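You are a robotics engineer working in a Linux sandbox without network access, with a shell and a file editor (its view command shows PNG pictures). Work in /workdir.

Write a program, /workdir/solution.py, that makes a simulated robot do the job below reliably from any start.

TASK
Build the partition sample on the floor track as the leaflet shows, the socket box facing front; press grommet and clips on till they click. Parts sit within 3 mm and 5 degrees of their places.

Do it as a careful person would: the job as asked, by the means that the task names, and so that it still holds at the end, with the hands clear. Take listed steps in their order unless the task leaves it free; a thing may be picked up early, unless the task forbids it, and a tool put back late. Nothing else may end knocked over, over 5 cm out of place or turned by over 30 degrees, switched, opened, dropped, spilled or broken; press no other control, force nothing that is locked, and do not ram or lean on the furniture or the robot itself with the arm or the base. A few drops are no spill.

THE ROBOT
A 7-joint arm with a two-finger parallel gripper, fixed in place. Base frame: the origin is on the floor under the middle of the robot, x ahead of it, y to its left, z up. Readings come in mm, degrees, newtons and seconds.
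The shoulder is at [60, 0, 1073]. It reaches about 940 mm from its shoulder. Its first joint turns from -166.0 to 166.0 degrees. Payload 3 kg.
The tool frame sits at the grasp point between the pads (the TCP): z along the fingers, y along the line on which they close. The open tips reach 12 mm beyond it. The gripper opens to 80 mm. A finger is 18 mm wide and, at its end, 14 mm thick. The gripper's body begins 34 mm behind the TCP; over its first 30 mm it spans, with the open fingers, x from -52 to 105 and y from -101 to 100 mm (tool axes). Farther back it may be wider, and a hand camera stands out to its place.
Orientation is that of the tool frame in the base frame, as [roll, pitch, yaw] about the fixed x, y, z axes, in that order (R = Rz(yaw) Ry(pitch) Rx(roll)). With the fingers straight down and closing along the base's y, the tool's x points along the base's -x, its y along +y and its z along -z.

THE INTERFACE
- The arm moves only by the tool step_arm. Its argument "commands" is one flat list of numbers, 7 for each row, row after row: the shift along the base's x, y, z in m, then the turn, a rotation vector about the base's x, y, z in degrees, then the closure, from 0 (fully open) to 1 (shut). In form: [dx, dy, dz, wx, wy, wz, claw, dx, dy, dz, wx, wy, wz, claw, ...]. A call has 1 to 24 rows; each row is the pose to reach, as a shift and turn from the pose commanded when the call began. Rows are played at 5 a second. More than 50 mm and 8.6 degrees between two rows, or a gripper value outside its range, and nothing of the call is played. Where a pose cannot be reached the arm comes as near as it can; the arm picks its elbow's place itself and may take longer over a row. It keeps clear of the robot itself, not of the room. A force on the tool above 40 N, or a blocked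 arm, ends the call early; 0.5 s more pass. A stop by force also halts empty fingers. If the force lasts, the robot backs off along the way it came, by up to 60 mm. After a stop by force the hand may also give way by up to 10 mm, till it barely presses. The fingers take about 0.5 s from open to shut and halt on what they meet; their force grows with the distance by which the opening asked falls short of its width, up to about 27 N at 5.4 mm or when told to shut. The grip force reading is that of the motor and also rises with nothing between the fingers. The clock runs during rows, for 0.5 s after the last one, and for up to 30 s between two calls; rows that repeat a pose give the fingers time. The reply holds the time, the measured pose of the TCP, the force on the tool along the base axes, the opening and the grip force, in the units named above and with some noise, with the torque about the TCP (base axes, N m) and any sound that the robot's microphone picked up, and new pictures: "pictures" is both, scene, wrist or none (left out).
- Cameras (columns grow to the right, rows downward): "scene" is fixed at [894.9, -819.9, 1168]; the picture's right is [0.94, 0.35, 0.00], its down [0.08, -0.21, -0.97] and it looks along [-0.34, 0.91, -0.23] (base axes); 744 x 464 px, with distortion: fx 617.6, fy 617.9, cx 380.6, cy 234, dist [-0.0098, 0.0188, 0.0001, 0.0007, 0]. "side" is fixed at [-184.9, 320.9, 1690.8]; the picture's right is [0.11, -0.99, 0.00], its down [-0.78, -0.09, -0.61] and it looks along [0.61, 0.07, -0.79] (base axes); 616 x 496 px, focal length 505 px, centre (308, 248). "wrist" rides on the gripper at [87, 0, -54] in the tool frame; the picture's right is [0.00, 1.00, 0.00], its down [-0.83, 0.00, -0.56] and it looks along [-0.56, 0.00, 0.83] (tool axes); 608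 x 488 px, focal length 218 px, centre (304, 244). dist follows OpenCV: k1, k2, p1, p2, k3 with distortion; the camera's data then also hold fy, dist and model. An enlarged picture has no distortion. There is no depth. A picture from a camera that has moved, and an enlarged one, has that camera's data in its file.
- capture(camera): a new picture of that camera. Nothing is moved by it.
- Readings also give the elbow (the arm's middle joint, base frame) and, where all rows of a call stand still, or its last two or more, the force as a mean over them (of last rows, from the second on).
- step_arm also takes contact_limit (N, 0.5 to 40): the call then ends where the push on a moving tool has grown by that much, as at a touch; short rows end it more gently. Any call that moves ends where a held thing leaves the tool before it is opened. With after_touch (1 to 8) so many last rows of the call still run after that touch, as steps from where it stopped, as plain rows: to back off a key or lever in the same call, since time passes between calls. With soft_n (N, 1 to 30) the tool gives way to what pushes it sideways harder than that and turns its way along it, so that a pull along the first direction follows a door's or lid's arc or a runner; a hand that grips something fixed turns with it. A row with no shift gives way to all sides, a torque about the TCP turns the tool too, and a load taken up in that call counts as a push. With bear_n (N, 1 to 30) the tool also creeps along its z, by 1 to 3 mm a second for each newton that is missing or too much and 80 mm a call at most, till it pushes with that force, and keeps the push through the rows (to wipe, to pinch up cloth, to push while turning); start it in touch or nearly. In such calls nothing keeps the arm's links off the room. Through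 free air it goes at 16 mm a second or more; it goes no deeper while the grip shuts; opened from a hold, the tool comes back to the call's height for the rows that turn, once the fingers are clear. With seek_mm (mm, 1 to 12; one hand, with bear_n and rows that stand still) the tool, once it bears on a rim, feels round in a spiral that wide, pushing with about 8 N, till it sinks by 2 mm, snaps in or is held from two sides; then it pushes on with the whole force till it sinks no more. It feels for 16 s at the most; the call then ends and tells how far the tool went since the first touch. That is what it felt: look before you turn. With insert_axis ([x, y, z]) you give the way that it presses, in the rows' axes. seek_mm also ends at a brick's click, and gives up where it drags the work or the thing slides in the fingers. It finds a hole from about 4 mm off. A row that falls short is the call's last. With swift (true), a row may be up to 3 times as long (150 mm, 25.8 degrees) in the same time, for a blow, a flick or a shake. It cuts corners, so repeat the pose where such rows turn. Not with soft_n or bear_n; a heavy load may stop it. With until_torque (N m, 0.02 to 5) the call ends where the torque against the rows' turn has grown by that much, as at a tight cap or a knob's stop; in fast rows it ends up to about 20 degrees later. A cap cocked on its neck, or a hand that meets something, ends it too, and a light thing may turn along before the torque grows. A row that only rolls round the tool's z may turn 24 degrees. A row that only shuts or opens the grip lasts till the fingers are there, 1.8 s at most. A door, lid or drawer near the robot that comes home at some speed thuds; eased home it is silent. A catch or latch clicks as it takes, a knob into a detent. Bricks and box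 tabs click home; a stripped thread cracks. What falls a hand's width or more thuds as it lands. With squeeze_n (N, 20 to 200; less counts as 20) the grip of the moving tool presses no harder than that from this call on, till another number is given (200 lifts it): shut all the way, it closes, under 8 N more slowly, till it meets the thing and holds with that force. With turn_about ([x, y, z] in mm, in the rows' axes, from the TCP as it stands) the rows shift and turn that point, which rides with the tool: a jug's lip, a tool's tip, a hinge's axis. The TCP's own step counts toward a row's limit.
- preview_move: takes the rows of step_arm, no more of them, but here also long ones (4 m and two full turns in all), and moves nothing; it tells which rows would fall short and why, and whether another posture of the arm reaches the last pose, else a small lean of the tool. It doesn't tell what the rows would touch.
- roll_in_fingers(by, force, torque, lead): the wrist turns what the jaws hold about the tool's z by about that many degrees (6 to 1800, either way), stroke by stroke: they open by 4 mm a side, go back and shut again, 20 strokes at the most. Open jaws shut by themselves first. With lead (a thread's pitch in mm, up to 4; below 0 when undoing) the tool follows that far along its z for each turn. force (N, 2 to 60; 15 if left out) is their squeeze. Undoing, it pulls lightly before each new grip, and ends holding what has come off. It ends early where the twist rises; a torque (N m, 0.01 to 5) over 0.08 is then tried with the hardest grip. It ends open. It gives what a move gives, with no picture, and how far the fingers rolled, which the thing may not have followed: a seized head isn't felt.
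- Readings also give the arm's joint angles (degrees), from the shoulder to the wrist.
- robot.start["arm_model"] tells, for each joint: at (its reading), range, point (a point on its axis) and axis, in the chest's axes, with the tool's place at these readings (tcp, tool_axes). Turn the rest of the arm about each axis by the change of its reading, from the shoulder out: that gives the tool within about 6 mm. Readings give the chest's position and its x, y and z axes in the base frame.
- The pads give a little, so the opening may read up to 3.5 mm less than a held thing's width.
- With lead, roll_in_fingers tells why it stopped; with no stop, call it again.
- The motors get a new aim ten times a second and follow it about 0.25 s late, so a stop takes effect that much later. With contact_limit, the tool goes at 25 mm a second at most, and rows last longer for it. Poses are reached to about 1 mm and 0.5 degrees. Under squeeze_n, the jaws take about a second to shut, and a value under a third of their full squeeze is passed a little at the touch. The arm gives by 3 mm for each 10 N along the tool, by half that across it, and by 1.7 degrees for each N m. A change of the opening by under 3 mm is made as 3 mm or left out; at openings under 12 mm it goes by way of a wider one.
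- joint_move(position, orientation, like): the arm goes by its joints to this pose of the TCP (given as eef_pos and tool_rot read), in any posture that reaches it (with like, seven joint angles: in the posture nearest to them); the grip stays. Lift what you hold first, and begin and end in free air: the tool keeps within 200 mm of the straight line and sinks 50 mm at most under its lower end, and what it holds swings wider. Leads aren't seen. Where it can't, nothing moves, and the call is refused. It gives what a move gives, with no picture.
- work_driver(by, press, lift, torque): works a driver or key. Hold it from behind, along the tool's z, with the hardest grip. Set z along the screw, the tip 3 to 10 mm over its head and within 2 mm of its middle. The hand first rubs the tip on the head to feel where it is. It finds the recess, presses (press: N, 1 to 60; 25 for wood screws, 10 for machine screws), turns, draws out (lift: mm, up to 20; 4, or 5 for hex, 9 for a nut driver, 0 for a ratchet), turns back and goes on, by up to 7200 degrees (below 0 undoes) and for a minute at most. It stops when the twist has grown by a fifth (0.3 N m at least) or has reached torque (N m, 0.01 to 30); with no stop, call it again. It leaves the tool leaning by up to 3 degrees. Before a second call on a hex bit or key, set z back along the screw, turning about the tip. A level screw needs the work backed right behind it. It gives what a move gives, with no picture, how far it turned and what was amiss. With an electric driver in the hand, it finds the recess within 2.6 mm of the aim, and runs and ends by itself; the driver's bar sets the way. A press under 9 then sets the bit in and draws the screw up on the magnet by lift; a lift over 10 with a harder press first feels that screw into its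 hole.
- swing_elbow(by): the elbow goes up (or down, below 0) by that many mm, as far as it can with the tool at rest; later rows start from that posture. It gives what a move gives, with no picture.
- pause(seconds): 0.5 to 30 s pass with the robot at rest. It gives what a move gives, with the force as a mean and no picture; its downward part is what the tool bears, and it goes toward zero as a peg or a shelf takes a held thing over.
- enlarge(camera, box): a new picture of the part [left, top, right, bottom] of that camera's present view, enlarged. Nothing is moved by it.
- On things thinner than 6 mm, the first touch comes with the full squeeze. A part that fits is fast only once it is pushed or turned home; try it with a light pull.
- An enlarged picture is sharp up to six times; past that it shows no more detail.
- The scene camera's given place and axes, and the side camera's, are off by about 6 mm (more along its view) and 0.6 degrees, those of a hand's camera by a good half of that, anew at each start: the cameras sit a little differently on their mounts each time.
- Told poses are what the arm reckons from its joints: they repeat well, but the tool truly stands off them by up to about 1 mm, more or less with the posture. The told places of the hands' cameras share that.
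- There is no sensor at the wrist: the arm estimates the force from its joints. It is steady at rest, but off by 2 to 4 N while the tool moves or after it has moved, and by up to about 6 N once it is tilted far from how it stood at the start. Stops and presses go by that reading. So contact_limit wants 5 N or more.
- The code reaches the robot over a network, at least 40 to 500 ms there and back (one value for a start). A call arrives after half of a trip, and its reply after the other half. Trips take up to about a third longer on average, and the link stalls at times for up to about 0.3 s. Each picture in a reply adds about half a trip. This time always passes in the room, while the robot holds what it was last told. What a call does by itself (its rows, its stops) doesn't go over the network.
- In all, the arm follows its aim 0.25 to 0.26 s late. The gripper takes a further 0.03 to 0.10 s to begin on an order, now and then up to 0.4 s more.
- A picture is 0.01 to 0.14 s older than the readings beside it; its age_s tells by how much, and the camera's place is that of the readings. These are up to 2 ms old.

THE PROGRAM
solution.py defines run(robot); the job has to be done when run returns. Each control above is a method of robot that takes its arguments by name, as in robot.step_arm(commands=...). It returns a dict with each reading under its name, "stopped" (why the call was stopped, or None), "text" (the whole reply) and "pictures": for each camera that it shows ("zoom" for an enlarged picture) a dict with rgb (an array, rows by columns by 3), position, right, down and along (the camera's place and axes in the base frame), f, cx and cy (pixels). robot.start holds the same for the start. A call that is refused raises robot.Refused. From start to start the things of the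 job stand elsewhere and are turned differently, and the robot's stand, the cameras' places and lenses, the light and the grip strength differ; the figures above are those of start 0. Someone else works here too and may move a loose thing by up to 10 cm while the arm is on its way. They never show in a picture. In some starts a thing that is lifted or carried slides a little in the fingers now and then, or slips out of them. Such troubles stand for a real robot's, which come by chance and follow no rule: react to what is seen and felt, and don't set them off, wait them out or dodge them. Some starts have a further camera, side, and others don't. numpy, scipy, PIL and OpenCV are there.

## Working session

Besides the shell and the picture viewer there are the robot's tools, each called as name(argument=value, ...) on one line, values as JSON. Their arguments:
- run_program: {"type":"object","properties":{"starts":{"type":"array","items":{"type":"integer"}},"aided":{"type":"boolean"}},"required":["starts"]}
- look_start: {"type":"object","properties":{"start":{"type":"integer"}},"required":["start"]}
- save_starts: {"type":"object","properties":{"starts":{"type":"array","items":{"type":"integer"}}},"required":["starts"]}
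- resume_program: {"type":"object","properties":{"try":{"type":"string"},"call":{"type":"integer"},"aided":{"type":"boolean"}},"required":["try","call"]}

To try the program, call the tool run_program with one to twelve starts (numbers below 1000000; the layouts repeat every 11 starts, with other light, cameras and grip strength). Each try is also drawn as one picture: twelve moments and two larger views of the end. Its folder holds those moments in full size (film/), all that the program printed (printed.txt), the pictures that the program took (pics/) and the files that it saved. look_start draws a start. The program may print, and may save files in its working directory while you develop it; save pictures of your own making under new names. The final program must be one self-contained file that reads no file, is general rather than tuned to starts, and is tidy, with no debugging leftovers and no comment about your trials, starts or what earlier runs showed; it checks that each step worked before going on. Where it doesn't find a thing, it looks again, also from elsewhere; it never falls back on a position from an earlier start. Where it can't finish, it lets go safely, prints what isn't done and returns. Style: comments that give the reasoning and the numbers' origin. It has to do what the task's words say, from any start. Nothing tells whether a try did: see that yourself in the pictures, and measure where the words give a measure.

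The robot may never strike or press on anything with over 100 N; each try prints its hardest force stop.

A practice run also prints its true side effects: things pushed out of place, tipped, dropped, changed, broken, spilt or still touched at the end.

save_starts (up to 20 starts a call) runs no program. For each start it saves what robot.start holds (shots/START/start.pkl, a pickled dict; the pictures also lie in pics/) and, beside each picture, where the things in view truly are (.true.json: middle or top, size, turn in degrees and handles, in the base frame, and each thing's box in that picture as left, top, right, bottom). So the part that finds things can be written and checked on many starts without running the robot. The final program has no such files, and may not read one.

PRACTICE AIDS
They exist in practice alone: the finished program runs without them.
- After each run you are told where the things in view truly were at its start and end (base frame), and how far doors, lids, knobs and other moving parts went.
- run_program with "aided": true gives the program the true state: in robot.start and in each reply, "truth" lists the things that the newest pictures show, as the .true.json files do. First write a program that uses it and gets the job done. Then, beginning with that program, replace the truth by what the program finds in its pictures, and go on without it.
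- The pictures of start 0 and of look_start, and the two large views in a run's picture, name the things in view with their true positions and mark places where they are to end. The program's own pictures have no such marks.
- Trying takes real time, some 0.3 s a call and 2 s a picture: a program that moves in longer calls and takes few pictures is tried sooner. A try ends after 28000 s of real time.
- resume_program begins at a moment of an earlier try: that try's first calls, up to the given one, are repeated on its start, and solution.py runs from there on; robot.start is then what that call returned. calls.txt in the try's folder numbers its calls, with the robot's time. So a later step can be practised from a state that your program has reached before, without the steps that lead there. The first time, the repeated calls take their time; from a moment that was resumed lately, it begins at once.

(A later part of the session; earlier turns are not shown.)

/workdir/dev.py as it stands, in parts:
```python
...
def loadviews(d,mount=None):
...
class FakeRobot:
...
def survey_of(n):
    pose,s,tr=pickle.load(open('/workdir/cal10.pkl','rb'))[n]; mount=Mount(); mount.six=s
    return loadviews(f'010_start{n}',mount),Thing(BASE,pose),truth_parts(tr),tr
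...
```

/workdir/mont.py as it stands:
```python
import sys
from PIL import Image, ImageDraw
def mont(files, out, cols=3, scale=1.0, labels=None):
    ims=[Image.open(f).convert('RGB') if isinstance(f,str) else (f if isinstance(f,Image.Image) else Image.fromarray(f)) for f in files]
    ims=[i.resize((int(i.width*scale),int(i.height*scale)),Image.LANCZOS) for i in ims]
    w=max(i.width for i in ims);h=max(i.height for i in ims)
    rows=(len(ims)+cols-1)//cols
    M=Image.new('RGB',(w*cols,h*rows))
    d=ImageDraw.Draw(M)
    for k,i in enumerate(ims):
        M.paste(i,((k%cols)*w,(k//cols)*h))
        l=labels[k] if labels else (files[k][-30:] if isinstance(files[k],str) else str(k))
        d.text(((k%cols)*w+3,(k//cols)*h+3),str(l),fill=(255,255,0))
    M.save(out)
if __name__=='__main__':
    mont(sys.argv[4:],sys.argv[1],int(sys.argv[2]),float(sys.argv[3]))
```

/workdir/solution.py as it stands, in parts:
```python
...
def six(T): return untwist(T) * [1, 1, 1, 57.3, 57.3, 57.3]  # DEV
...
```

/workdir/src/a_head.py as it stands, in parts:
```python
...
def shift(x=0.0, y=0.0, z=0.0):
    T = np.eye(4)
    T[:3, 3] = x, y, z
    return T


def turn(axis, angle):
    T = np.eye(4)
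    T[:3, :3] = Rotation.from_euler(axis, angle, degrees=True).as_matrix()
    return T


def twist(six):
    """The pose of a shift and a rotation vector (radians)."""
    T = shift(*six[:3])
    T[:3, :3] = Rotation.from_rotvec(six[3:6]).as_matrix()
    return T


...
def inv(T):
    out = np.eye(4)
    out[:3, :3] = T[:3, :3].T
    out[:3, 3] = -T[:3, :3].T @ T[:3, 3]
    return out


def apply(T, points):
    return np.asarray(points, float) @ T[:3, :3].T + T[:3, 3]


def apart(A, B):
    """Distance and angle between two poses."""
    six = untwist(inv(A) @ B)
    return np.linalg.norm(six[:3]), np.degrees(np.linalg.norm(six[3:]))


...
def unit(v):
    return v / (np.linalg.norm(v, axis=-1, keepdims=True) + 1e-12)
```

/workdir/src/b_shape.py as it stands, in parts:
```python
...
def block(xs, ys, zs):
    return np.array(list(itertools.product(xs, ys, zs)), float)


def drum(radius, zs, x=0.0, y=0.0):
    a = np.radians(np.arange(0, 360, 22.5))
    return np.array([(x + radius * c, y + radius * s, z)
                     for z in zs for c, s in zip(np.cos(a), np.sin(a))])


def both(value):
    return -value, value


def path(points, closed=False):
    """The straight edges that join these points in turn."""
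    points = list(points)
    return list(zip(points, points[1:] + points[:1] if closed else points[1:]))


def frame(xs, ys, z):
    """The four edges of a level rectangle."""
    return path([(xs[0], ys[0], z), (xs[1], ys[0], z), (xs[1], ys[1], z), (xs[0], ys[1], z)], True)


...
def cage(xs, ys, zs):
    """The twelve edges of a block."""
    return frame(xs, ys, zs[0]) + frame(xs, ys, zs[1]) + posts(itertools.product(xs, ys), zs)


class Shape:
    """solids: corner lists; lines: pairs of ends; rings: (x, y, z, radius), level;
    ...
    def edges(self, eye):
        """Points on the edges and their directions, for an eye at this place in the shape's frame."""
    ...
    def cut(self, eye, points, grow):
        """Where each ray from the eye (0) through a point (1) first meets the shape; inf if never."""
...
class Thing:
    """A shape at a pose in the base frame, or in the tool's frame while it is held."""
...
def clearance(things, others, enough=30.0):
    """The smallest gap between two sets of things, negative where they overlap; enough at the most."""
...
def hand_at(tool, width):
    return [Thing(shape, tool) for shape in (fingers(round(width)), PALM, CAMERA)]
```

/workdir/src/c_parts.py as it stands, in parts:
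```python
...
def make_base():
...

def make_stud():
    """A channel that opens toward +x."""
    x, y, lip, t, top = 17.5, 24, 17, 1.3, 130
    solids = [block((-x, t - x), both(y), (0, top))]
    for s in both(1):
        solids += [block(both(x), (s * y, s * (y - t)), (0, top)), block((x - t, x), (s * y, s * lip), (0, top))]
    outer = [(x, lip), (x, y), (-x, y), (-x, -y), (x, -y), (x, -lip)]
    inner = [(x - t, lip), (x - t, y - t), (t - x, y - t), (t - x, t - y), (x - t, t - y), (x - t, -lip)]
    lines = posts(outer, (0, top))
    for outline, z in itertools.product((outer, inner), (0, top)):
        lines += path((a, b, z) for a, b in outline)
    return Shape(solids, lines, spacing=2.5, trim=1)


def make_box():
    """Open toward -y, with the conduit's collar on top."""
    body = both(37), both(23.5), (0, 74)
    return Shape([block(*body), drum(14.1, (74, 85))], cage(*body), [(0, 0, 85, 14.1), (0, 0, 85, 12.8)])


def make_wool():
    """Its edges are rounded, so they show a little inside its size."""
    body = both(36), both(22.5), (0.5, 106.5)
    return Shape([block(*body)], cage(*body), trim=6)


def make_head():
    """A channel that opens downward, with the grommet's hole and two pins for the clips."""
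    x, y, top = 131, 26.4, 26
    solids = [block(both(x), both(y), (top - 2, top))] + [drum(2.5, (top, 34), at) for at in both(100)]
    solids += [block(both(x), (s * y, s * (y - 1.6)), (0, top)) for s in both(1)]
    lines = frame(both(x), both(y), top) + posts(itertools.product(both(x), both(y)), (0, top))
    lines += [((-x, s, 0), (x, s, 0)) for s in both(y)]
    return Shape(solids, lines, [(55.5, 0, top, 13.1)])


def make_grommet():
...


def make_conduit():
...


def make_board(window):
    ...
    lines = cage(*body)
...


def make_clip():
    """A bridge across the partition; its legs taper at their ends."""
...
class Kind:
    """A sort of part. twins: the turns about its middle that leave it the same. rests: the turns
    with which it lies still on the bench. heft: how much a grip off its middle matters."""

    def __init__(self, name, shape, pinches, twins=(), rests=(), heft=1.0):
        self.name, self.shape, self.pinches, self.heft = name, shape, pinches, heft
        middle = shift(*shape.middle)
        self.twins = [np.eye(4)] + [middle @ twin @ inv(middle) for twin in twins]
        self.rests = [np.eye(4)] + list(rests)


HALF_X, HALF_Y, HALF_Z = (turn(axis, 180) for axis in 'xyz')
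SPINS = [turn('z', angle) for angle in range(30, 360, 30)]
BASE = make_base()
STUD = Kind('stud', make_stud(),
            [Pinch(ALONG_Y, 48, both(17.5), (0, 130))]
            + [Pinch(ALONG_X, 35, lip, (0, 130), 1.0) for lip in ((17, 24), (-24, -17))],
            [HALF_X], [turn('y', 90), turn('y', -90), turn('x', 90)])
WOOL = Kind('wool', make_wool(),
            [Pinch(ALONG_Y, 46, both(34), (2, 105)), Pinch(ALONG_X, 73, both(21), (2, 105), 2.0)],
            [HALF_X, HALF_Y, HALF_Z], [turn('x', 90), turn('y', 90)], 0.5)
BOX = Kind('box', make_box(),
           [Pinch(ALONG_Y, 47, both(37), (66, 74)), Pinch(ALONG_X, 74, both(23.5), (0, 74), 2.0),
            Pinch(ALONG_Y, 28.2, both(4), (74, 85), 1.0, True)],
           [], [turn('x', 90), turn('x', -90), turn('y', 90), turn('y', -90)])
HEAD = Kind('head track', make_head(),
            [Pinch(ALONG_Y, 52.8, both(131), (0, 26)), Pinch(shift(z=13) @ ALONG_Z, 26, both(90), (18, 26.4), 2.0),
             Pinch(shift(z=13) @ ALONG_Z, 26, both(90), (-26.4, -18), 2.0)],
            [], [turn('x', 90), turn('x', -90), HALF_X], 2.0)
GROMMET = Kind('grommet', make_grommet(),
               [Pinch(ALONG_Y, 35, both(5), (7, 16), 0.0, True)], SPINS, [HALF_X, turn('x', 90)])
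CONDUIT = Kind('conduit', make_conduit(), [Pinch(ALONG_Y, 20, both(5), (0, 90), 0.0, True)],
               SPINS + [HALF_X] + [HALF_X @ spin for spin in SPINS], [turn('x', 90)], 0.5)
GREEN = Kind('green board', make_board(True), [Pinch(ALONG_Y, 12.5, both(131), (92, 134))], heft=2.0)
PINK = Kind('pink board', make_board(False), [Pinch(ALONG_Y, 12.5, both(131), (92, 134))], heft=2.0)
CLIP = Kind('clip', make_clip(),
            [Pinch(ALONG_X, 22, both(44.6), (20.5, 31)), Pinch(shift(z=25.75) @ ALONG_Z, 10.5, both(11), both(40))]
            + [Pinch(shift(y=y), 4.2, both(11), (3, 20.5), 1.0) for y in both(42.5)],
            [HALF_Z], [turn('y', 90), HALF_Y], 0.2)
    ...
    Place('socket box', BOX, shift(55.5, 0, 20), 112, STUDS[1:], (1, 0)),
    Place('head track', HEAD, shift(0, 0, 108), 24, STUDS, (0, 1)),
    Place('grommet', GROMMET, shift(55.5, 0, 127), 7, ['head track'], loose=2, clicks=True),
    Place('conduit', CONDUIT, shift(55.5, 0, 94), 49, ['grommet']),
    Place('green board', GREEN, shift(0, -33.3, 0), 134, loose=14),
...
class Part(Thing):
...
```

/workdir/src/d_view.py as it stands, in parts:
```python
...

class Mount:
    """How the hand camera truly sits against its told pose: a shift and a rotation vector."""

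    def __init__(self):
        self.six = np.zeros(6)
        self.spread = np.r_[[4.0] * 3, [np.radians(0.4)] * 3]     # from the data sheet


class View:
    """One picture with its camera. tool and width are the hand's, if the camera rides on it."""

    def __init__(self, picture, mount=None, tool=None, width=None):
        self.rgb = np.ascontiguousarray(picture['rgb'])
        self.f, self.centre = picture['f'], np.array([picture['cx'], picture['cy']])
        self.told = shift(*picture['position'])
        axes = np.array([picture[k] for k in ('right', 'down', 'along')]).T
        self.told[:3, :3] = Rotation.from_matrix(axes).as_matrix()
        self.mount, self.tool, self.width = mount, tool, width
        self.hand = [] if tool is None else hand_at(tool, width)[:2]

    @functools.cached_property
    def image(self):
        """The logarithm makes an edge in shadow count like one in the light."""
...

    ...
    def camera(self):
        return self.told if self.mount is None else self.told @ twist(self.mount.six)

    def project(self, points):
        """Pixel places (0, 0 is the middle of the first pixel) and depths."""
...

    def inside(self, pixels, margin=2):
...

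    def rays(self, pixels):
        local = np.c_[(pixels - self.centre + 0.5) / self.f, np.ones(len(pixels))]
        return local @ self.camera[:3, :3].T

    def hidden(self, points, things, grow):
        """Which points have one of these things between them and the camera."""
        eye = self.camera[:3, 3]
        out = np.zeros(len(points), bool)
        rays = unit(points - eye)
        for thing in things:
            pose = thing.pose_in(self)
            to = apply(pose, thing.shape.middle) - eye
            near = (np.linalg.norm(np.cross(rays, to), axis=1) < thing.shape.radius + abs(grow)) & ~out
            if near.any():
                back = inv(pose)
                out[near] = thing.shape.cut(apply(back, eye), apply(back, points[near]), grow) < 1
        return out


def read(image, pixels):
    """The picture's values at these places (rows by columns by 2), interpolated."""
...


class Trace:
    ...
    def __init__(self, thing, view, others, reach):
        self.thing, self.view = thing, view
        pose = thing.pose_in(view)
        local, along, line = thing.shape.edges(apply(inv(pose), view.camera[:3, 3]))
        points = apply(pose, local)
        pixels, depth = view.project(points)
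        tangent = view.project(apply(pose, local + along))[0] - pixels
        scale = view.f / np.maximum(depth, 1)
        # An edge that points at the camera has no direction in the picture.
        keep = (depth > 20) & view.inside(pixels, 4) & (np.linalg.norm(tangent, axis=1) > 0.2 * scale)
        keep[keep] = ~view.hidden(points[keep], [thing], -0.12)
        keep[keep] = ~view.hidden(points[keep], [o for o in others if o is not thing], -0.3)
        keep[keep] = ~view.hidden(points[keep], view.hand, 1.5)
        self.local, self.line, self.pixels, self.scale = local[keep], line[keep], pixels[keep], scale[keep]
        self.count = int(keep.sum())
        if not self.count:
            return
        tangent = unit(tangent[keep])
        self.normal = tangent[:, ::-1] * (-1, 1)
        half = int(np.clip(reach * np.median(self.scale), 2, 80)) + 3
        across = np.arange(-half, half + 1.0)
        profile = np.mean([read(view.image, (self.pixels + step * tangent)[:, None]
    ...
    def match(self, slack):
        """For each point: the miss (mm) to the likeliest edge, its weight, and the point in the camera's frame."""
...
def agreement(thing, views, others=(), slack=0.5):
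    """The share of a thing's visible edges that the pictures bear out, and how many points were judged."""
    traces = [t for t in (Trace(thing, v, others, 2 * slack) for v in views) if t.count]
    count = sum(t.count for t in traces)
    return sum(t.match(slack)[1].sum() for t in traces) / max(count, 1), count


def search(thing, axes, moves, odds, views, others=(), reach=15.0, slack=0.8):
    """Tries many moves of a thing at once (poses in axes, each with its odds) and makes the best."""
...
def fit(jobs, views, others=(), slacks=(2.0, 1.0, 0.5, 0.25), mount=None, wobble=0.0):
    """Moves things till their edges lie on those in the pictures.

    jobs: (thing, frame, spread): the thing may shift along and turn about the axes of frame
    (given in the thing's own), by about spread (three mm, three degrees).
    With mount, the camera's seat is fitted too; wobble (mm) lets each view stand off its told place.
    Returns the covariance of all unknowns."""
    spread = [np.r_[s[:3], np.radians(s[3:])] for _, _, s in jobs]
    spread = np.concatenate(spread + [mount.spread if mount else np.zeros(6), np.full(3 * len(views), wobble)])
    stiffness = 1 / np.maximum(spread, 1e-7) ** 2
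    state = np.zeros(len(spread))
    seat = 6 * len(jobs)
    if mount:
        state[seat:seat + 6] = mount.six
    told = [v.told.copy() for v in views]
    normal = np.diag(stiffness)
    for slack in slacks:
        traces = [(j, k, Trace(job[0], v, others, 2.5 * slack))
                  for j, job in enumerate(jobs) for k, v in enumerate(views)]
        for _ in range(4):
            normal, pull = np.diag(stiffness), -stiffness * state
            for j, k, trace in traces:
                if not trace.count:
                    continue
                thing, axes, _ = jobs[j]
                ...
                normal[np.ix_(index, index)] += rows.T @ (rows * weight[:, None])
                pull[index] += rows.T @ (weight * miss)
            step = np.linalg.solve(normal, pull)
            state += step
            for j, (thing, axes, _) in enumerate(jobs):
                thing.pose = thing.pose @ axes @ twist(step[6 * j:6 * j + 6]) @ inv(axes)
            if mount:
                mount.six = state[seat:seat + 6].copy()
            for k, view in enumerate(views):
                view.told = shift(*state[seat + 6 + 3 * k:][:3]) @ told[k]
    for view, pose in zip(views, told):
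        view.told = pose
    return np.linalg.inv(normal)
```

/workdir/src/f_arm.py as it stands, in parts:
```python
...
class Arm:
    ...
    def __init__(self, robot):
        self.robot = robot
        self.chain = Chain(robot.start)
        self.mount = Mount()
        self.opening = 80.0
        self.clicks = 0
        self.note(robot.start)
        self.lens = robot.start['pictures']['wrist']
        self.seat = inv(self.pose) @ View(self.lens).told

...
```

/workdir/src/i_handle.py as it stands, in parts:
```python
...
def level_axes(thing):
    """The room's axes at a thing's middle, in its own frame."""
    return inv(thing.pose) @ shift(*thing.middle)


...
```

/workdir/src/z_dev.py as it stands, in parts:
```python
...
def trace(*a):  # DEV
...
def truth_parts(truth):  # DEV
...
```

View /workdir/v/a.png

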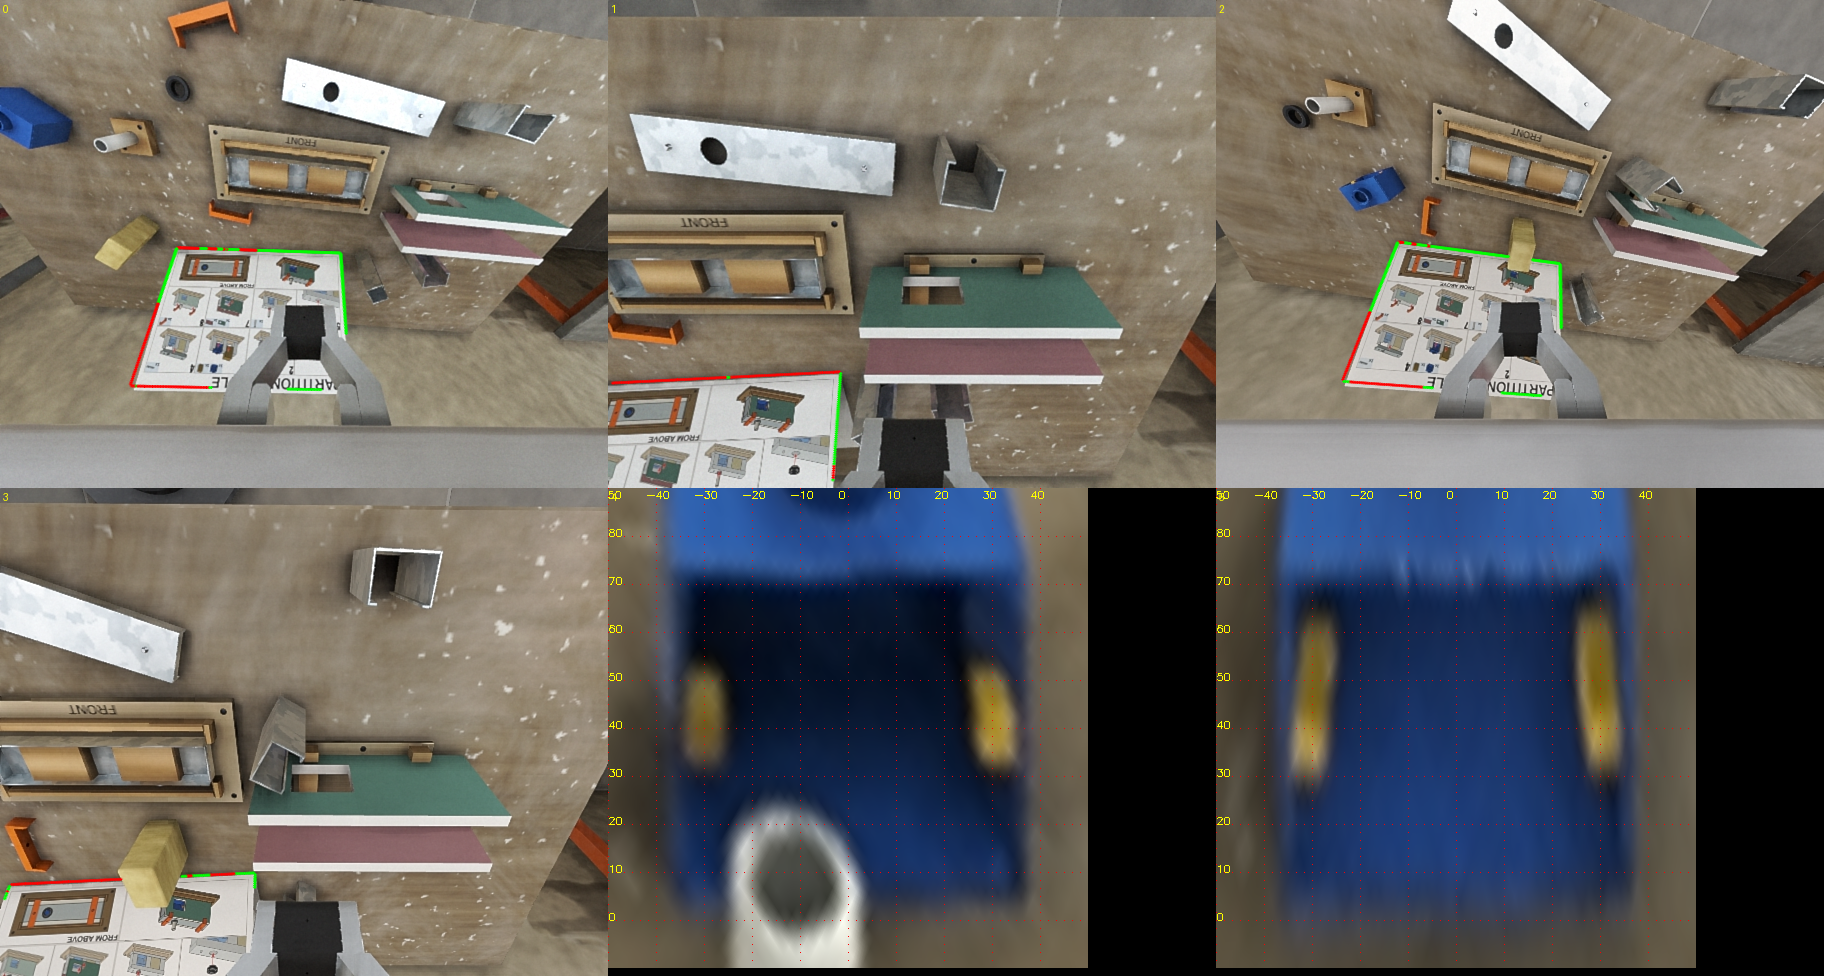

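```bash
cd /workdir && cat > t7.py <<'E'
from dev import *
for n,L in ((0,shift(679,575,740)@turn('z',-41)),(7,shift(814,65,740)@turn('z',-86))):
    V,base,P,tr=survey_of(n); r=[]
    for y in range(36,70,4):
        pts=[(-210,-96.5,0),(210,-96.5,0),(210,y,265),(-210,y,265)]
        th=Thing(Shape([np.vstack([pts,np.array(pts)+(0,2,-1)])],path(pts,True)),L)
        fit([(th,np.eye(4),(2,2,.1,.01,.01,1))],V,P,(4,2,1)); r.append(round(float(agreement(th,V,P)[0]),2))
    print(r)
spots={WOOL:np.vstack([block(both(20),both(10),[106.5]),block(both(20),both(22.5),(30,80))]),BOX:np.vstack([block(both(26),both(12),[74]),block(both(25),[23.5],(20,50))]),
 GROMMET:drum(15.3,[16]),CONDUIT:drum(10,(50,75)),GREEN:block((-90,-40,110),both(6.25),(60,110)),PINK:block((-90,-40,110),both(6.25),(60,110)),CLIP:block(both(11),(-30,-15,15,30),[26]),HEAD:block((-120,-50,0,120),both(15),[26]),STUD:block(both(8),both(24),(60,100))}
C=collections.defaultdict(list)
for n in [0,1,2,3,4,7,8,16,17]:
    V,base,P,tr=survey_of(n)
    ref=np.median(np.vstack([v.image[::8,::8].reshape(-1,3) for v in V[1:7]]),axis=0); print(n,(np.exp(ref)-25).round(),end=' ')
    for p in P:
        fit([(p,np.eye(4),(2,2,2,.1,.1,2))],V,P)
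        for name,pts in [(p.kind.name,spots[p.kind])]+([('lug',block(both(30.5),[-23.5],(38,42)))] if p.kind is BOX else []):
            w=apply(p.pose,pts)
            for v in V:
                px=v.project(w)[0]; ok=v.inside(px)&~v.hidden(w,P,-.4)&~v.hidden(w,v.hand,1)
                if ok.any(): C[name].append(read(v.image,px[ok][None])[0]-ref)
print()
for k,c in C.items():
    c=np.vstack(c); f=np.c_[c[:,0]-c[:,1],c[:,2]-c[:,1],c[:,1]]
    print('%-12s'%k,len(c),'R-G',np.percentile(f[:,0],(5,25,50,75,95)),'B-G',np.percentile(f[:,1],(5,25,50,75,95)),'G',np.percentile(f[:,2],(5,50,95)))
E
python3 t7.py
```

```text
[0.69, 0.7, 0.72, 0.74, 0.69, 0.63, 0.6, 0.57, 0.58]
[0.69, 0.69, 0.7, 0.74, 0.7, 0.65, 0.62, 0.61, 0.63]
0 [126. 113.  94.] 1 [132. 124. 103.] 2 [113. 102.  82.] 3 [124. 108.  83.] 4 [125. 114.  91.] 7 [131. 117.  98.] 8 [109.  92.  74.] 16 [110.  92.  70.] 17 [100.  91.  80.] 
stud         510 R-G [-0.1  -0.06 -0.04 -0.03 -0.  ] B-G [-0.01  0.02  0.04  0.06  0.12] G [-0.26 -0.05  0.17]
wool         434 R-G [-0.03 -0.02  0.01  0.03  0.05] B-G [-0.29 -0.26 -0.23 -0.18 -0.15] G [-0.28  0.11  0.47]
box          239 R-G [-0.62 -0.59 -0.54 -0.47 -0.27] B-G [0.47 0.62 0.64 0.67 0.68] G [-0.69 -0.25 -0.07]
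head track   682 R-G [-0.14 -0.12 -0.11 -0.1  -0.07] B-G [0.13 0.15 0.17 0.18 0.2 ] G [0.39 0.61 0.77]
conduit      691 R-G [-0.09 -0.07 -0.05 -0.03  0.  ] B-G [0.01 0.06 0.09 0.11 0.12] G [0.07 0.29 0.46]
green board  246 R-G [-0.38 -0.37 -0.35 -0.34 -0.17] B-G [0.03 0.04 0.05 0.06 0.08] G [-0.7  -0.06  0.08]
pink board   218 R-G [-0.04  0.15  0.17  0.18  0.2 ] B-G [0.1  0.15 0.16 0.17 0.19] G [-0.35 -0.16  0.24]
grommet      992 R-G [-0.13 -0.11 -0.1  -0.08 -0.05] B-G [0.11 0.15 0.17 0.18 0.2 ] G [-0.74 -0.55 -0.4 ]
clip         494 R-G [0.33 0.36 0.38 0.41 0.46] B-G [-0.73 -0.63 -0.54 -0.47 -0.39] G [-0.06  0.09  0.21]
lug          56 R-G [-0.15 -0.04  0.06  0.09  0.12] B-G [-0.97 -0.66 -0.22  0.22  0.43] G [-0.57  0.05  0.24]
```

```bash
cd /workdir && python3 - <<'E'
s=open('src/d_view.py').read()
s=s.replace("""        self.mount, self.tool, self.width = mount, tool, width
""","""        self.mount, self.tool, self.width = mount, tool, width
        self.nudge = np.zeros(3)        # how far the arm truly stood off its reckoning
""")
s=s.replace("""        return self.told if self.mount is None else self.told @ twist(self.mount.six)""","""        return shift(*self.nudge) @ self.told @ twist(self.mount.six)""")
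s=s.replace("""    \"\"\"One picture with its camera. tool and width are the hand's, if the camera rides on it.\"\"\"

    def __init__(self, picture, mount=None, tool=None, width=None):""","""    \"\"\"One picture by the hand camera, with the tool's pose and the opening at that time.\"\"\"

    def __init__(self, picture, mount, tool, width):""")
s=s.replace("""        self.told = shift(*picture['position'])
        axes = np.array([picture[k] for k in ('right', 'down', 'along')]).T
        self.told[:3, :3] = Rotation.from_matrix(axes).as_matrix()
""","""        self.told = camera_of(picture)
""")
s=s.replace("""        self.hand = [] if tool is None else hand_at(tool, width)[:2]""","""        self.hand = hand_at(tool, width)[:2]""")
s=s.replace("""class Mount:""","""def camera_of(picture):
    pose = shift(*picture['position'])
    axes = np.array([picture[k] for k in ('right', 'down', 'along')]).T
    pose[:3, :3] = Rotation.from_matrix(axes).as_matrix()
    return pose


class Mount:""")
s=s.replace("""        self.spread = np.r_[[4.0] * 3, [np.radians(0.4)] * 3]     # from the data sheet
""","""        self.spread = np.r_[[4.0] * 3, [np.radians(0.4)] * 3]     # from the data sheet
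        self.tint = np.zeros(3)         # the bench's colour in its pictures
""")
s=s.replace("""    def rays(self, pixels):
        local = np.c_[(pixels - self.centre + 0.5) / self.f, np.ones(len(pixels))]
        return local @ self.camera[:3, :3].T
""","""    def shows(self, points, things):
        \"\"\"Which of these points are in the picture and hidden neither by things nor by the hand.\"\"\"
        pixels, depth = self.project(points)
        seen = (depth > 20) & self.inside(pixels, 4)
        seen[seen] = ~self.hidden(points[seen], things, -0.3)
        seen[seen] = ~self.hidden(points[seen], self.hand, 1.5)
        return seen
""")
s=s.replace("""        keep = (depth > 20) & view.inside(pixels, 4) & (np.linalg.norm(tangent, axis=1) > 0.2 * scale)
        keep[keep] = ~view.hidden(points[keep], [thing], -0.12)
        keep[keep] = ~view.hidden(points[keep], [o for o in others if o is not thing], -0.3)
        keep[keep] = ~view.hidden(points[keep], view.hand, 1.5)
""","""        keep = np.linalg.norm(tangent, axis=1) > 0.2 * scale
        keep[keep] = view.shows(points[keep], [o for o in others if o is not thing])
        keep[keep] = ~view.hidden(points[keep], [thing], -0.12)
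""")
s=s.replace("""        rays = unit(points - eye)
        for thing in things:""","""        rays = unit(points - eye)
        for thing in things if len(points) else ():""")
s=s.replace("""    if mount:
        state[seat:seat + 6] = mount.six
    told = [v.told.copy() for v in views]
    normal = np.diag(stiffness)
""","""    if mount:
        state[seat:seat + 6] = mount.six
    if wobble:
        state[seat + 6:] = np.concatenate([v.nudge for v in views])
""")
s=s.replace("""            for k, view in enumerate(views):
                view.told = shift(*state[seat + 6 + 3 * k:][:3]) @ told[k]
    for view, pose in zip(views, told):
        view.told = pose
    return np.linalg.inv(normal)
""","""            for k, view in enumerate(views if wobble else ()):
                view.nudge = state[seat + 6 + 3 * k:][:3].copy()
""")
s=s.replace("""wobble (mm) lets each view stand off its told place.
    Returns the covariance of all unknowns.\"\"\"""","""wobble (mm) lets each view stand off its told place.\"\"\"""")
s=s.replace("""    return sum(t.match(slack)[1].sum() for t in traces) / max(count, 1), count""","""    return float(sum(t.match(slack)[1].sum() for t in traces)) / max(count, 1), count""")
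open('src/d_view.py','w').write(s)
s=open('src/f_arm.py').read()
s=s.replace("inv(self.pose) @ View(self.lens).told","inv(self.pose) @ camera_of(self.lens)")
open('src/f_arm.py','w').write(s)

s=open('src/c_parts.py').read()
s=s.replace("""def make_stud():""","""def make_leaflet():
    \"\"\"An A3 sheet that leans back on a prop.\"\"\"
    sheet = [(-210, -96.5, 0), (210, -96.5, 0), (210, 48, 265), (-210, 48, 265)]
    return Shape([np.vstack([sheet, block(both(210), [96.5], [0])])], path(sheet, True), spacing=6)


def make_stud():""")
s=s.replace("""    with which it lies still on the bench. heft: how much a grip off its middle matters.\"\"\"

    def __init__(self, name, shape, pinches, twins=(), rests=(), heft=1.0):
        self.name, self.shape, self.pinches, self.heft = name, shape, pinches, heft""","""    with which it lies still on the bench. heft: how much a grip off its middle matters.
    colour: the logarithms of red and blue over green, and of green, less those of the bench.\"\"\"

    def __init__(self, name, shape, colour, pinches=(), twins=(), rests=(), heft=1.0):
        self.name, self.shape, self.colour, self.pinches, self.heft = name, shape, colour, pinches, heft""")
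s=s.replace("BASE = make_base()\n","""BASE = Kind('floor track', make_base(), None, twins=[HALF_Z])
LEAFLET = Kind('leaflet', make_leaflet(), (-0.07, 0.12, 0.45))
HOLDER = Kind("conduit's holder", Shape([block(both(28), both(28), (0, 26))], cage(both(28), both(28), (0, 26))), None)
RACK = Shape([block(both(93), both(32), (-8, 26))])      # what stands round the foot of a board
""")
for a,b in (("make_stud(),\n","make_stud(), (-0.05, 0.06, 0.0),\n"),("make_wool(),\n","make_wool(), (0.01, -0.23, 0.1),\n"),("make_box(),\n","make_box(), (-0.52, 0.62, -0.3),\n"),
 ("make_head(),\n","make_head(), (-0.09, 0.14, 0.4),\n"),("make_grommet(),\n","make_grommet(), (-0.09, 0.14, -0.55),\n"),("make_conduit(), ","make_conduit(), (-0.05, 0.09, 0.25), "),
 ("make_board(True), ","make_board(True), (-0.33, 0.05, -0.15),\n             "),("make_board(False), ","make_board(False), (0.17, 0.16, -0.15),\n            "),("make_clip(),\n","make_clip(), (0.38, -0.54, 0.1),\n")):
    assert "', "+a in s,a
    s=s.replace("', "+a,"', "+b)
s=s.replace("shift(55.5, 0, 94), 49","shift(55.5, 0, 92), 51").replace("shift(0, 0, 108), 24","shift(0, 0, 107.5), 24.5")
s=s.replace("x, y, top = 131, 26.4, 26\n","x, y, top = 131, 26.4, 26.3\n")
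open('src/c_parts.py','w').write(s)
E
cat > src/e_find.py <<'E'
# ---------------------------------------------------------------------------
# Finding a part without knowing where it is. The pictures are laid flat at the
# height of its top edges, where they agree only on what really is that high.
# ---------------------------------------------------------------------------

DIRECTIONS = 12


def streak(angle):
    """A filter for edges that run this way: a slope across them, a mean along them."""
    y, x = np.mgrid[-4:5, -4:5]
    along, across = x * np.cos(angle) + y * np.sin(angle), y * np.cos(angle) - x * np.sin(angle)
    kernel = across * np.exp(-0.5 * (across / 0.8) ** 2 - 0.5 * (along / 2) ** 2)
    return (kernel / (kernel * across).sum()).astype(np.float32)


STREAKS = [streak(np.pi * k / DIRECTIONS) for k in range(DIRECTIONS)]


def edge_maps(views, things, grid, cell):
    """For each direction, how clearly (0 to 255) the views show an edge at each point of a level grid."""
    total = np.zeros((DIRECTIONS,) + grid.shape[:2], np.float32)
    count = np.full(grid.shape[:2], 0.4, np.float32)        # so that what only one view shows counts less
    for view in views:
        coarse = grid[::4, ::4]
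        seen = view.shows(coarse.reshape(-1, 3), things).reshape(coarse.shape[:2])
        seen = seen.repeat(4, 0).repeat(4, 1)[:len(grid), :grid.shape[1]]
        if seen.sum() < 100:
            continue
        part = ndimage.find_objects(seen.astype(int))[0]
        pixels, depth = view.project(grid[part])
        blur = 0.4 * cell * view.f / np.median(depth[seen[part]])
        flat = read(cv2.GaussianBlur(view.image, (0, 0), max(blur, 0.3)), pixels)
        slopes = [cv2.filter2D(flat, -1, kernel) for kernel in STREAKS]
        slopes = np.sqrt([np.einsum('ijk,ijk->ij', s, s) for s in slopes])
        slopes = np.maximum(0, slopes - np.roll(slopes, DIRECTIONS // 2, 0) - 0.008)
        for k, slope in enumerate(slopes):
            total[k][part] += cv2.dilate(slope / (slope + 0.04), np.ones((3, 3))) * seen[part]
        count[part] += seen[part]
    return (255 * total / count).astype(np.uint8)


def stencil(shape, rest):
    """The level edges of a shape at rest that show from above: points, and their directions (radians)."""
    eye = apply(inv(rest), (0, 0, 3000))
    local, along, _ = shape.edges(eye)
    points, along = apply(rest, local), along @ rest[:3, :3].T
    keep = (shape.cut(eye, local, -0.12) >= 1) & (np.abs(along[:, 2]) < 0.2)
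    points, along = points[keep], along[keep]
    points[:, 2] = 3 * np.round((points[:, 2] - points[:, 2].max()) / 3) + points[:, 2].max()
    heights, counts = np.unique(points[:, 2], return_counts=True)
    keep = np.flatnonzero(np.isin(points[:, 2], heights[counts > 0.3 * counts.max()]))
    keep = keep[np.linspace(0, len(keep) - 1, min(len(keep), 56)).astype(int)]
    return points[keep], np.arctan2(along[keep, 1], along[keep, 0])


def scan(shape, rest, views, things, floor, half, most):
    """The poses at which a shape best matches the views. It rests on the level pose floor,
    within half (x, y) of its origin, turned any way."""
    points, angles = stencil(shape, rest)
    radius = np.linalg.norm(points[:, :2], axis=1).max()
    cell = np.clip(radius / 55, 1.6, 4)
    rim = int(radius / cell) + 2
    nx, ny = (int(h / cell) for h in half)
    xs, ys = np.meshgrid(np.arange(-nx - rim, nx + rim + 1) * cell, np.arange(-ny - rim, ny + rim + 1) * cell)
    maps = {z: edge_maps(views, things, apply(floor, np.dstack([xs, ys, z + 0 * xs])), cell) for z in set(points[:, 2])}
    best = np.zeros((2 * ny + 1, 2 * nx + 1), np.uint16)
    best_yaw = np.zeros(best.shape)
    for yaw in np.linspace(0, 360, max(48, int(np.pi * radius / cell)), endpoint=False):
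        cells = np.round(apply(turn('z', yaw), points)[:, :2] / cell).astype(int) + rim
        ways = np.round((angles + np.radians(yaw)) * DIRECTIONS / np.pi).astype(int) % DIRECTIONS
        score = np.zeros_like(best)
        for (x, y), way, z in zip(cells, ways, points[:, 2]):
            score += maps[z][way, y:y + 2 * ny + 1, x:x + 2 * nx + 1]
        best_yaw[score > best] = yaw
        np.maximum(best, score, out=best)
    peaks = np.argwhere((best == ndimage.maximum_filter(best, 7)) & (best > 10 * len(points)))
    peaks = peaks[np.argsort(-best[tuple(peaks.T)].astype(int))[:most]]
    return [floor @ shift((x - nx) * cell, (y - ny) * cell) @ turn('z', best_yaw[y, x]) @ rest for y, x in peaks]


def colours(points, views, things):
    """The colours, in the terms of Kind, that the views show at these points."""
    found = [np.zeros((0, 3))]
    for view in views:
        seen = points[view.shows(points, things)]
        if len(seen):
            found.append(read(view.image, view.project(seen)[0][None])[0] - view.mount.tint)
    return np.vstack(found) @ np.array([[1, 0, 0], [-1, -1, 1], [0, 1, 0]])


def likeness(part, views, others):
    """The share of a part's outline that is filled with its own colour."""
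    if part.kind.colour is None:
        return 1.0
    inner = np.vstack([0.7 * solid + 0.3 * solid.mean(0) for solid in part.shape.solids])
    seen = colours(apply(part.pose, inner), views, [o for o in others if o is not part])
    # Shade changes the brightness much, and a strong colour more than a pale one.
    hue = 0.07 + 0.22 * np.hypot(*part.kind.colour[:2])
    return float(np.exp(-0.5 * (((seen - part.kind.colour) / (hue, hue, 0.45)) ** 2).sum(1)).sum() / (len(seen) + 1))


def worth(part, views, others, slack=0.7):
    """How well the views bear a part out: above SURE it is there."""
    share, count = agreement(part, views, others, slack)
    return share * count / (count + 8) * min(1, 0.4 + 2 * likeness(part, views, others))


SURE = 0.5


def level_axes(thing):
    """The room's axes at a thing's middle, in its own frame."""
    return inv(thing.pose) @ shift(*thing.middle)


def seat(part, views, others, slacks=(2.5, 1.5, 0.8, 0.4)):
    """Fits a part that stands on something level."""
    fit([(part, level_axes(part), (3, 3, 1, 0.3, 0.3, 3))], views, others, slacks)


def turn_right_way(part, views, others):
    """Most parts look nearly the same turned end for end. Picks the way that fits, and says
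    by how much it is better: 1 and more is clear."""
    axes = level_axes(part)
    ways = [part.pose @ axes @ half @ inv(axes) for half in (np.eye(4), HALF_Z)]
    if any(apart(ways[0] @ twin, ways[1])[1] < 5 for twin in part.kind.twins):
        return np.inf
    if part.kind is BOX and part.pose[2, 2] > 0.9:
        # Only the brass lugs in its open face tell; they are yellow where its back is blue.
        lugs = [colours(apply(way, block(both(30.5), [-23.5], (37, 40, 43))), views, others + [part]) for way in ways]
        votes = [np.clip((0.3 - seen[:, 1]) / 0.2, -1, 1).sum() for seen in lugs]
        lead = (votes[0] - votes[1]) / 4
    else:
        scores = [agreement(Thing(part.shape, way), views, [o for o in others if o is not part], 0.7) for way in ways]
        lead = (scores[0][0] - scores[1][0]) * np.sqrt(scores[0][1])
    part.pose = ways[int(lead < 0)]
    return abs(lead)


def hunt(kind, rests, views, things, floor, half, wanted=1):
    """Up to wanted parts of a kind that the views show clear of the known things, the surest first."""
    hopes = []
    for rest in rests:
        for pose in scan(kind.shape, rest, views, things, floor, half, 30 + 10 * wanted):
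            part = Part(kind, pose)
            if likeness(part, views, things) > 0.08 and clearance([part], things, 0) > -4:
                hopes.append((worth(part, views, things, 1.5), part))
    hopes = [part for _, part in sorted(hopes, key=lambda hope: -hope[0])[:3 + 3 * wanted]]
    for part in hopes:
        seat(part, views, things)
        turn_right_way(part, views, things)
        seat(part, views, things, (1.5, 0.8, 0.4))
    found = []
    for score, part in sorted([(worth(part, views, things), part) for part in hopes], key=lambda hope: -hope[0]):
        if clearance([part], things + found, 0) > -2.5:
            trace('hunt', kind.name, '%.2f' % score, part.middle, 'like %.2f' % likeness(part, views, things))  # DEV
            if score > SURE and len(found) < wanted:
                found.append(part)
    return found


NUDGES = np.array([shift(*way) for way in block(np.arange(-12, 12.1, 1.5), np.arange(-12, 12.1, 1.5), range(-12, 13, 4))])


def calibrate(base, views, others, mount):
    """Fits the camera's seat, and the floor track with it. The track has many parallel edges,
    so each view is first matched by itself; then the views are drawn together."""
    views = [view for view in views if agreement(base, [view], others)[1] > 200]
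    for view in views:
        alone = Thing(base.shape, base.pose)
        search(alone, np.eye(4), NUDGES, 1, [view], others, 16, 1.2)
        view.nudge = view.nudge + base.pose[:3, 3] - alone.pose[:3, 3]
    for wobble, slacks in ((5, (1.5, 1)), (1, (1, 0.7)), (0.4, (0.7, 0.5, 0.25))):
        fit([(base, np.eye(4), (8, 8, 8, 0.05, 0.05, 3))], views, others, slacks, mount, wobble)


E
sed -i '/^def level_axes/,/^$/d' src/i_handle.py; sed -n 1,14p src/i_handle.py
cat > t8.py <<'E'
from dev import *
import dev
N=list(map(int,sys.argv[1:])) or [0,1,2,3,4,7,8,9,10,16,17]
LOG=[]
dev.trace=lambda *a: LOG.append(a)
for n in N:
    mount=Mount(); V=loadviews(f'010_start{n}',mount); t0=time.time()
    B,tr,_=pickle.load(open(f'runs/010_start{n}/truth.pkl','rb')); P=truth_parts(tr)
    s=FakeRobot(n).start; c=s['pictures']['scene']; p=np.array(c['position']); a=np.array(c['along']); hit=p+a*(850-p[2])/a[2]
    LOG.clear()
    base=hunt(BASE,[shift(z=18)],V[:1],[],shift(*hit[:2],740),(450,450))
    print('start',n,'base',[l[2] for l in LOG],[six(inv(B)@b.pose) for b in base],'%.1fs'%(time.time()-t0))
    if not base: continue
    base=base[0]; S=V[:7]
    mount.tint=np.median(np.vstack([v.image[::8,::8].reshape(-1,3) for v in V[1:7]]),axis=0)
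    calibrate(base,S,[],mount); print('  cal',base.pose[:3,3],mount.six*[1,1,1,57.3,57.3,57.3],agreement(base,S))
    floor=base.pose@shift(z=-18); things=[base]
    for kind,rest,k in ((LEAFLET,np.eye(4),1),(GREEN,shift(z=8),1),(PINK,shift(z=8),1),(HEAD,np.eye(4),1),(WOOL,np.eye(4),1),(BOX,np.eye(4),1),(CONDUIT,shift(z=8),1),(STUD,np.eye(4),3),(CLIP,shift(z=11)@turn('y',90)@shift(z=-15.5),2),(GROMMET,np.eye(4),1)):
        LOG.clear(); t=time.time()
        F=hunt(kind,[rest],S,things,floor,(640,400 if kind is LEAFLET else 330),k); things+=F
        errs=[]
        for f in F:
            e=[min((apart(f.pose@tw,q.pose) for tw in kind.twins),key=lambda x:x[0]+x[1]) for q in P if q.kind is kind]
            errs.append('%.1f/%.0f'%min(e) if e else '-'); errs.append('flip %.1f'%turn_right_way(f,S,things))
        print('  %-12s'%kind.name,'OK  ' if len(F)==k else 'MISS',' '.join(l[2]+'('+l[4][5:]+')' for l in LOG[:k+2]),errs,'%.1fs'%(time.time()-t))
    calibrate(base,V,things,mount); print('  cal',base.pose[:3,3],mount.six*[1,1,1,57.3,57.3,57.3],agreement(base,V,things),'%.0fs'%(time.time()-t0))
E
python3 t8.py 0 4
```

```text
# ---------------------------------------------------------------------------
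# Taking a part, and putting it in.
# ---------------------------------------------------------------------------



def outline(*things, margin=8.0):
    """Points that a picture of these things has to take in."""
    return np.vstack([apply(t.pose, block(*zip(t.shape.low - margin, t.shape.high + margin))) for t in things])


# A part can slide between the pads, along the tool's x and z, and swing about the line between them.
SLIDES = block(np.arange(-9, 9.1, 1.5), np.arange(-6, 15.1, 1.5), np.arange(-21, 21.1, 1.5))
SLIDE_MOVES = np.array([shift(x, 0, z) @ turn('y', angle) for x, z, angle in SLIDES])
start 0 base ['0.73', '0.39', '0.35'] [array([ -0.71,  -1.92,  -1.38,   0.64,   0.16, 179.88])] 0.6s
  cal [410.06 411.91 757.52] [ 0.46  1.64 -0.06 -0.2  -0.02 -0.12] (0.7362313320775066, 3528)
  leaflet      MISS  [] 0.4s
  green board  OK   0.75(0.54) 0.44(0.13) 0.15(0.12) ['2.1/0', 'flip 4.0'] 1.5s
  pink board   OK   0.79(0.40) 0.18(0.13) 0.17(0.13) ['3.7/180', 'flip 8.8'] 1.7s
  head track   OK   0.75(0.75) 0.54(0.76) 0.49(0.56) ['2.6/0', 'flip 5.3'] 2.3s
  wool         OK   0.67(0.83) 0.29(0.13) 0.29(0.12) ['1.5/1', 'flip inf'] 1.6s
  box          OK   0.67(0.64) ['1.7/1', 'flip 3.4'] 1.5s
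  conduit      OK   0.67(0.58) 0.39(0.33) 0.38(0.29) ['2.2/0', 'flip inf'] 1.7s
  stud         OK   0.60(0.76) 0.60(0.57) 0.59(0.66) 0.39(0.40) 0.38(0.37) ['3.7/1', 'flip 4.8', '2.4/0', 'flip 2.5', '2.7/2', 'flip 2.0'] 4.2s
  clip         OK   0.76(0.32) 0.75(0.33) 0.51(0.24) 0.48(0.21) ['1.8/1', 'flip 13.0', '2.7/1', 'flip 10.8'] 2.8s
  grommet      OK   0.72(0.73) 0.42(0.61) 0.36(0.63) ['2.6/0', 'flip inf'] 2.7s
  cal [410.73 410.81 757.36] [-0.18  1.89 -0.17 -0.11 -0.07 -0.22] (0.7940428766215057, 7061) 22s
start 4 base ['0.73', '0.37'] [array([ 2.1 , -1.11, -0.31, -0.31, -0.01,  0.08])] 0.6s
  cal [483.63 551.26 759.09] [-0.99 -0.07 -0.06 -0.36  0.09  0.1 ] (0.7667091488167538, 3249)
  leaflet      OK   0.84(0.56) 0.22(0.37) 0.17(0.33) ['-', 'flip 20.1'] 1.2s
  green board  OK   0.79(0.83) 0.47(0.19) 0.16(0.09) ['3.2/0', 'flip 4.9'] 1.7s
  pink board   OK   0.84(0.82) 0.21(0.11) 0.18(0.11) ['3.5/180', 'flip 0.3'] 1.7s
  head track   OK   0.81(0.81) 0.59(0.80) 0.59(0.81) ['3.4/0', 'flip 4.9'] 2.2s
  wool         OK   0.64(0.80) 0.18(0.11) 0.17(0.12) ['2.9/1', 'flip inf'] 1.5s
  box          OK   0.58(0.57) 0.18(0.19) 0.16(0.13) ['3.5/1', 'flip 6.5'] 2.1s
  conduit      OK   0.67(0.63) 0.57(0.61) 0.33(0.41) ['4.1/15', 'flip inf'] 1.6s
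  stud         OK   0.64(0.68) 0.63(0.74) 0.60(0.77) 0.33(0.60) 0.30(0.81) ['3.2/1', 'flip 5.7', '4.4/0', 'flip 2.9', '4.7/0', 'flip 7.9'] 4.4s
  clip         OK   0.77(0.42) 0.72(0.43) 0.53(0.27) 0.50(0.23) ['3.0/1', 'flip 13.9', '3.1/1', 'flip 8.7'] 2.3s
  grommet      OK   0.75(0.80) 0.48(0.57) 0.47(0.60) ['3.3/14', 'flip inf'] 2.5s
  cal [480.85 551.66 757.01] [ 1.72 -1.41  0.5  -0.21  0.02  0.11] (0.8116548570540676, 6683) 23s
```

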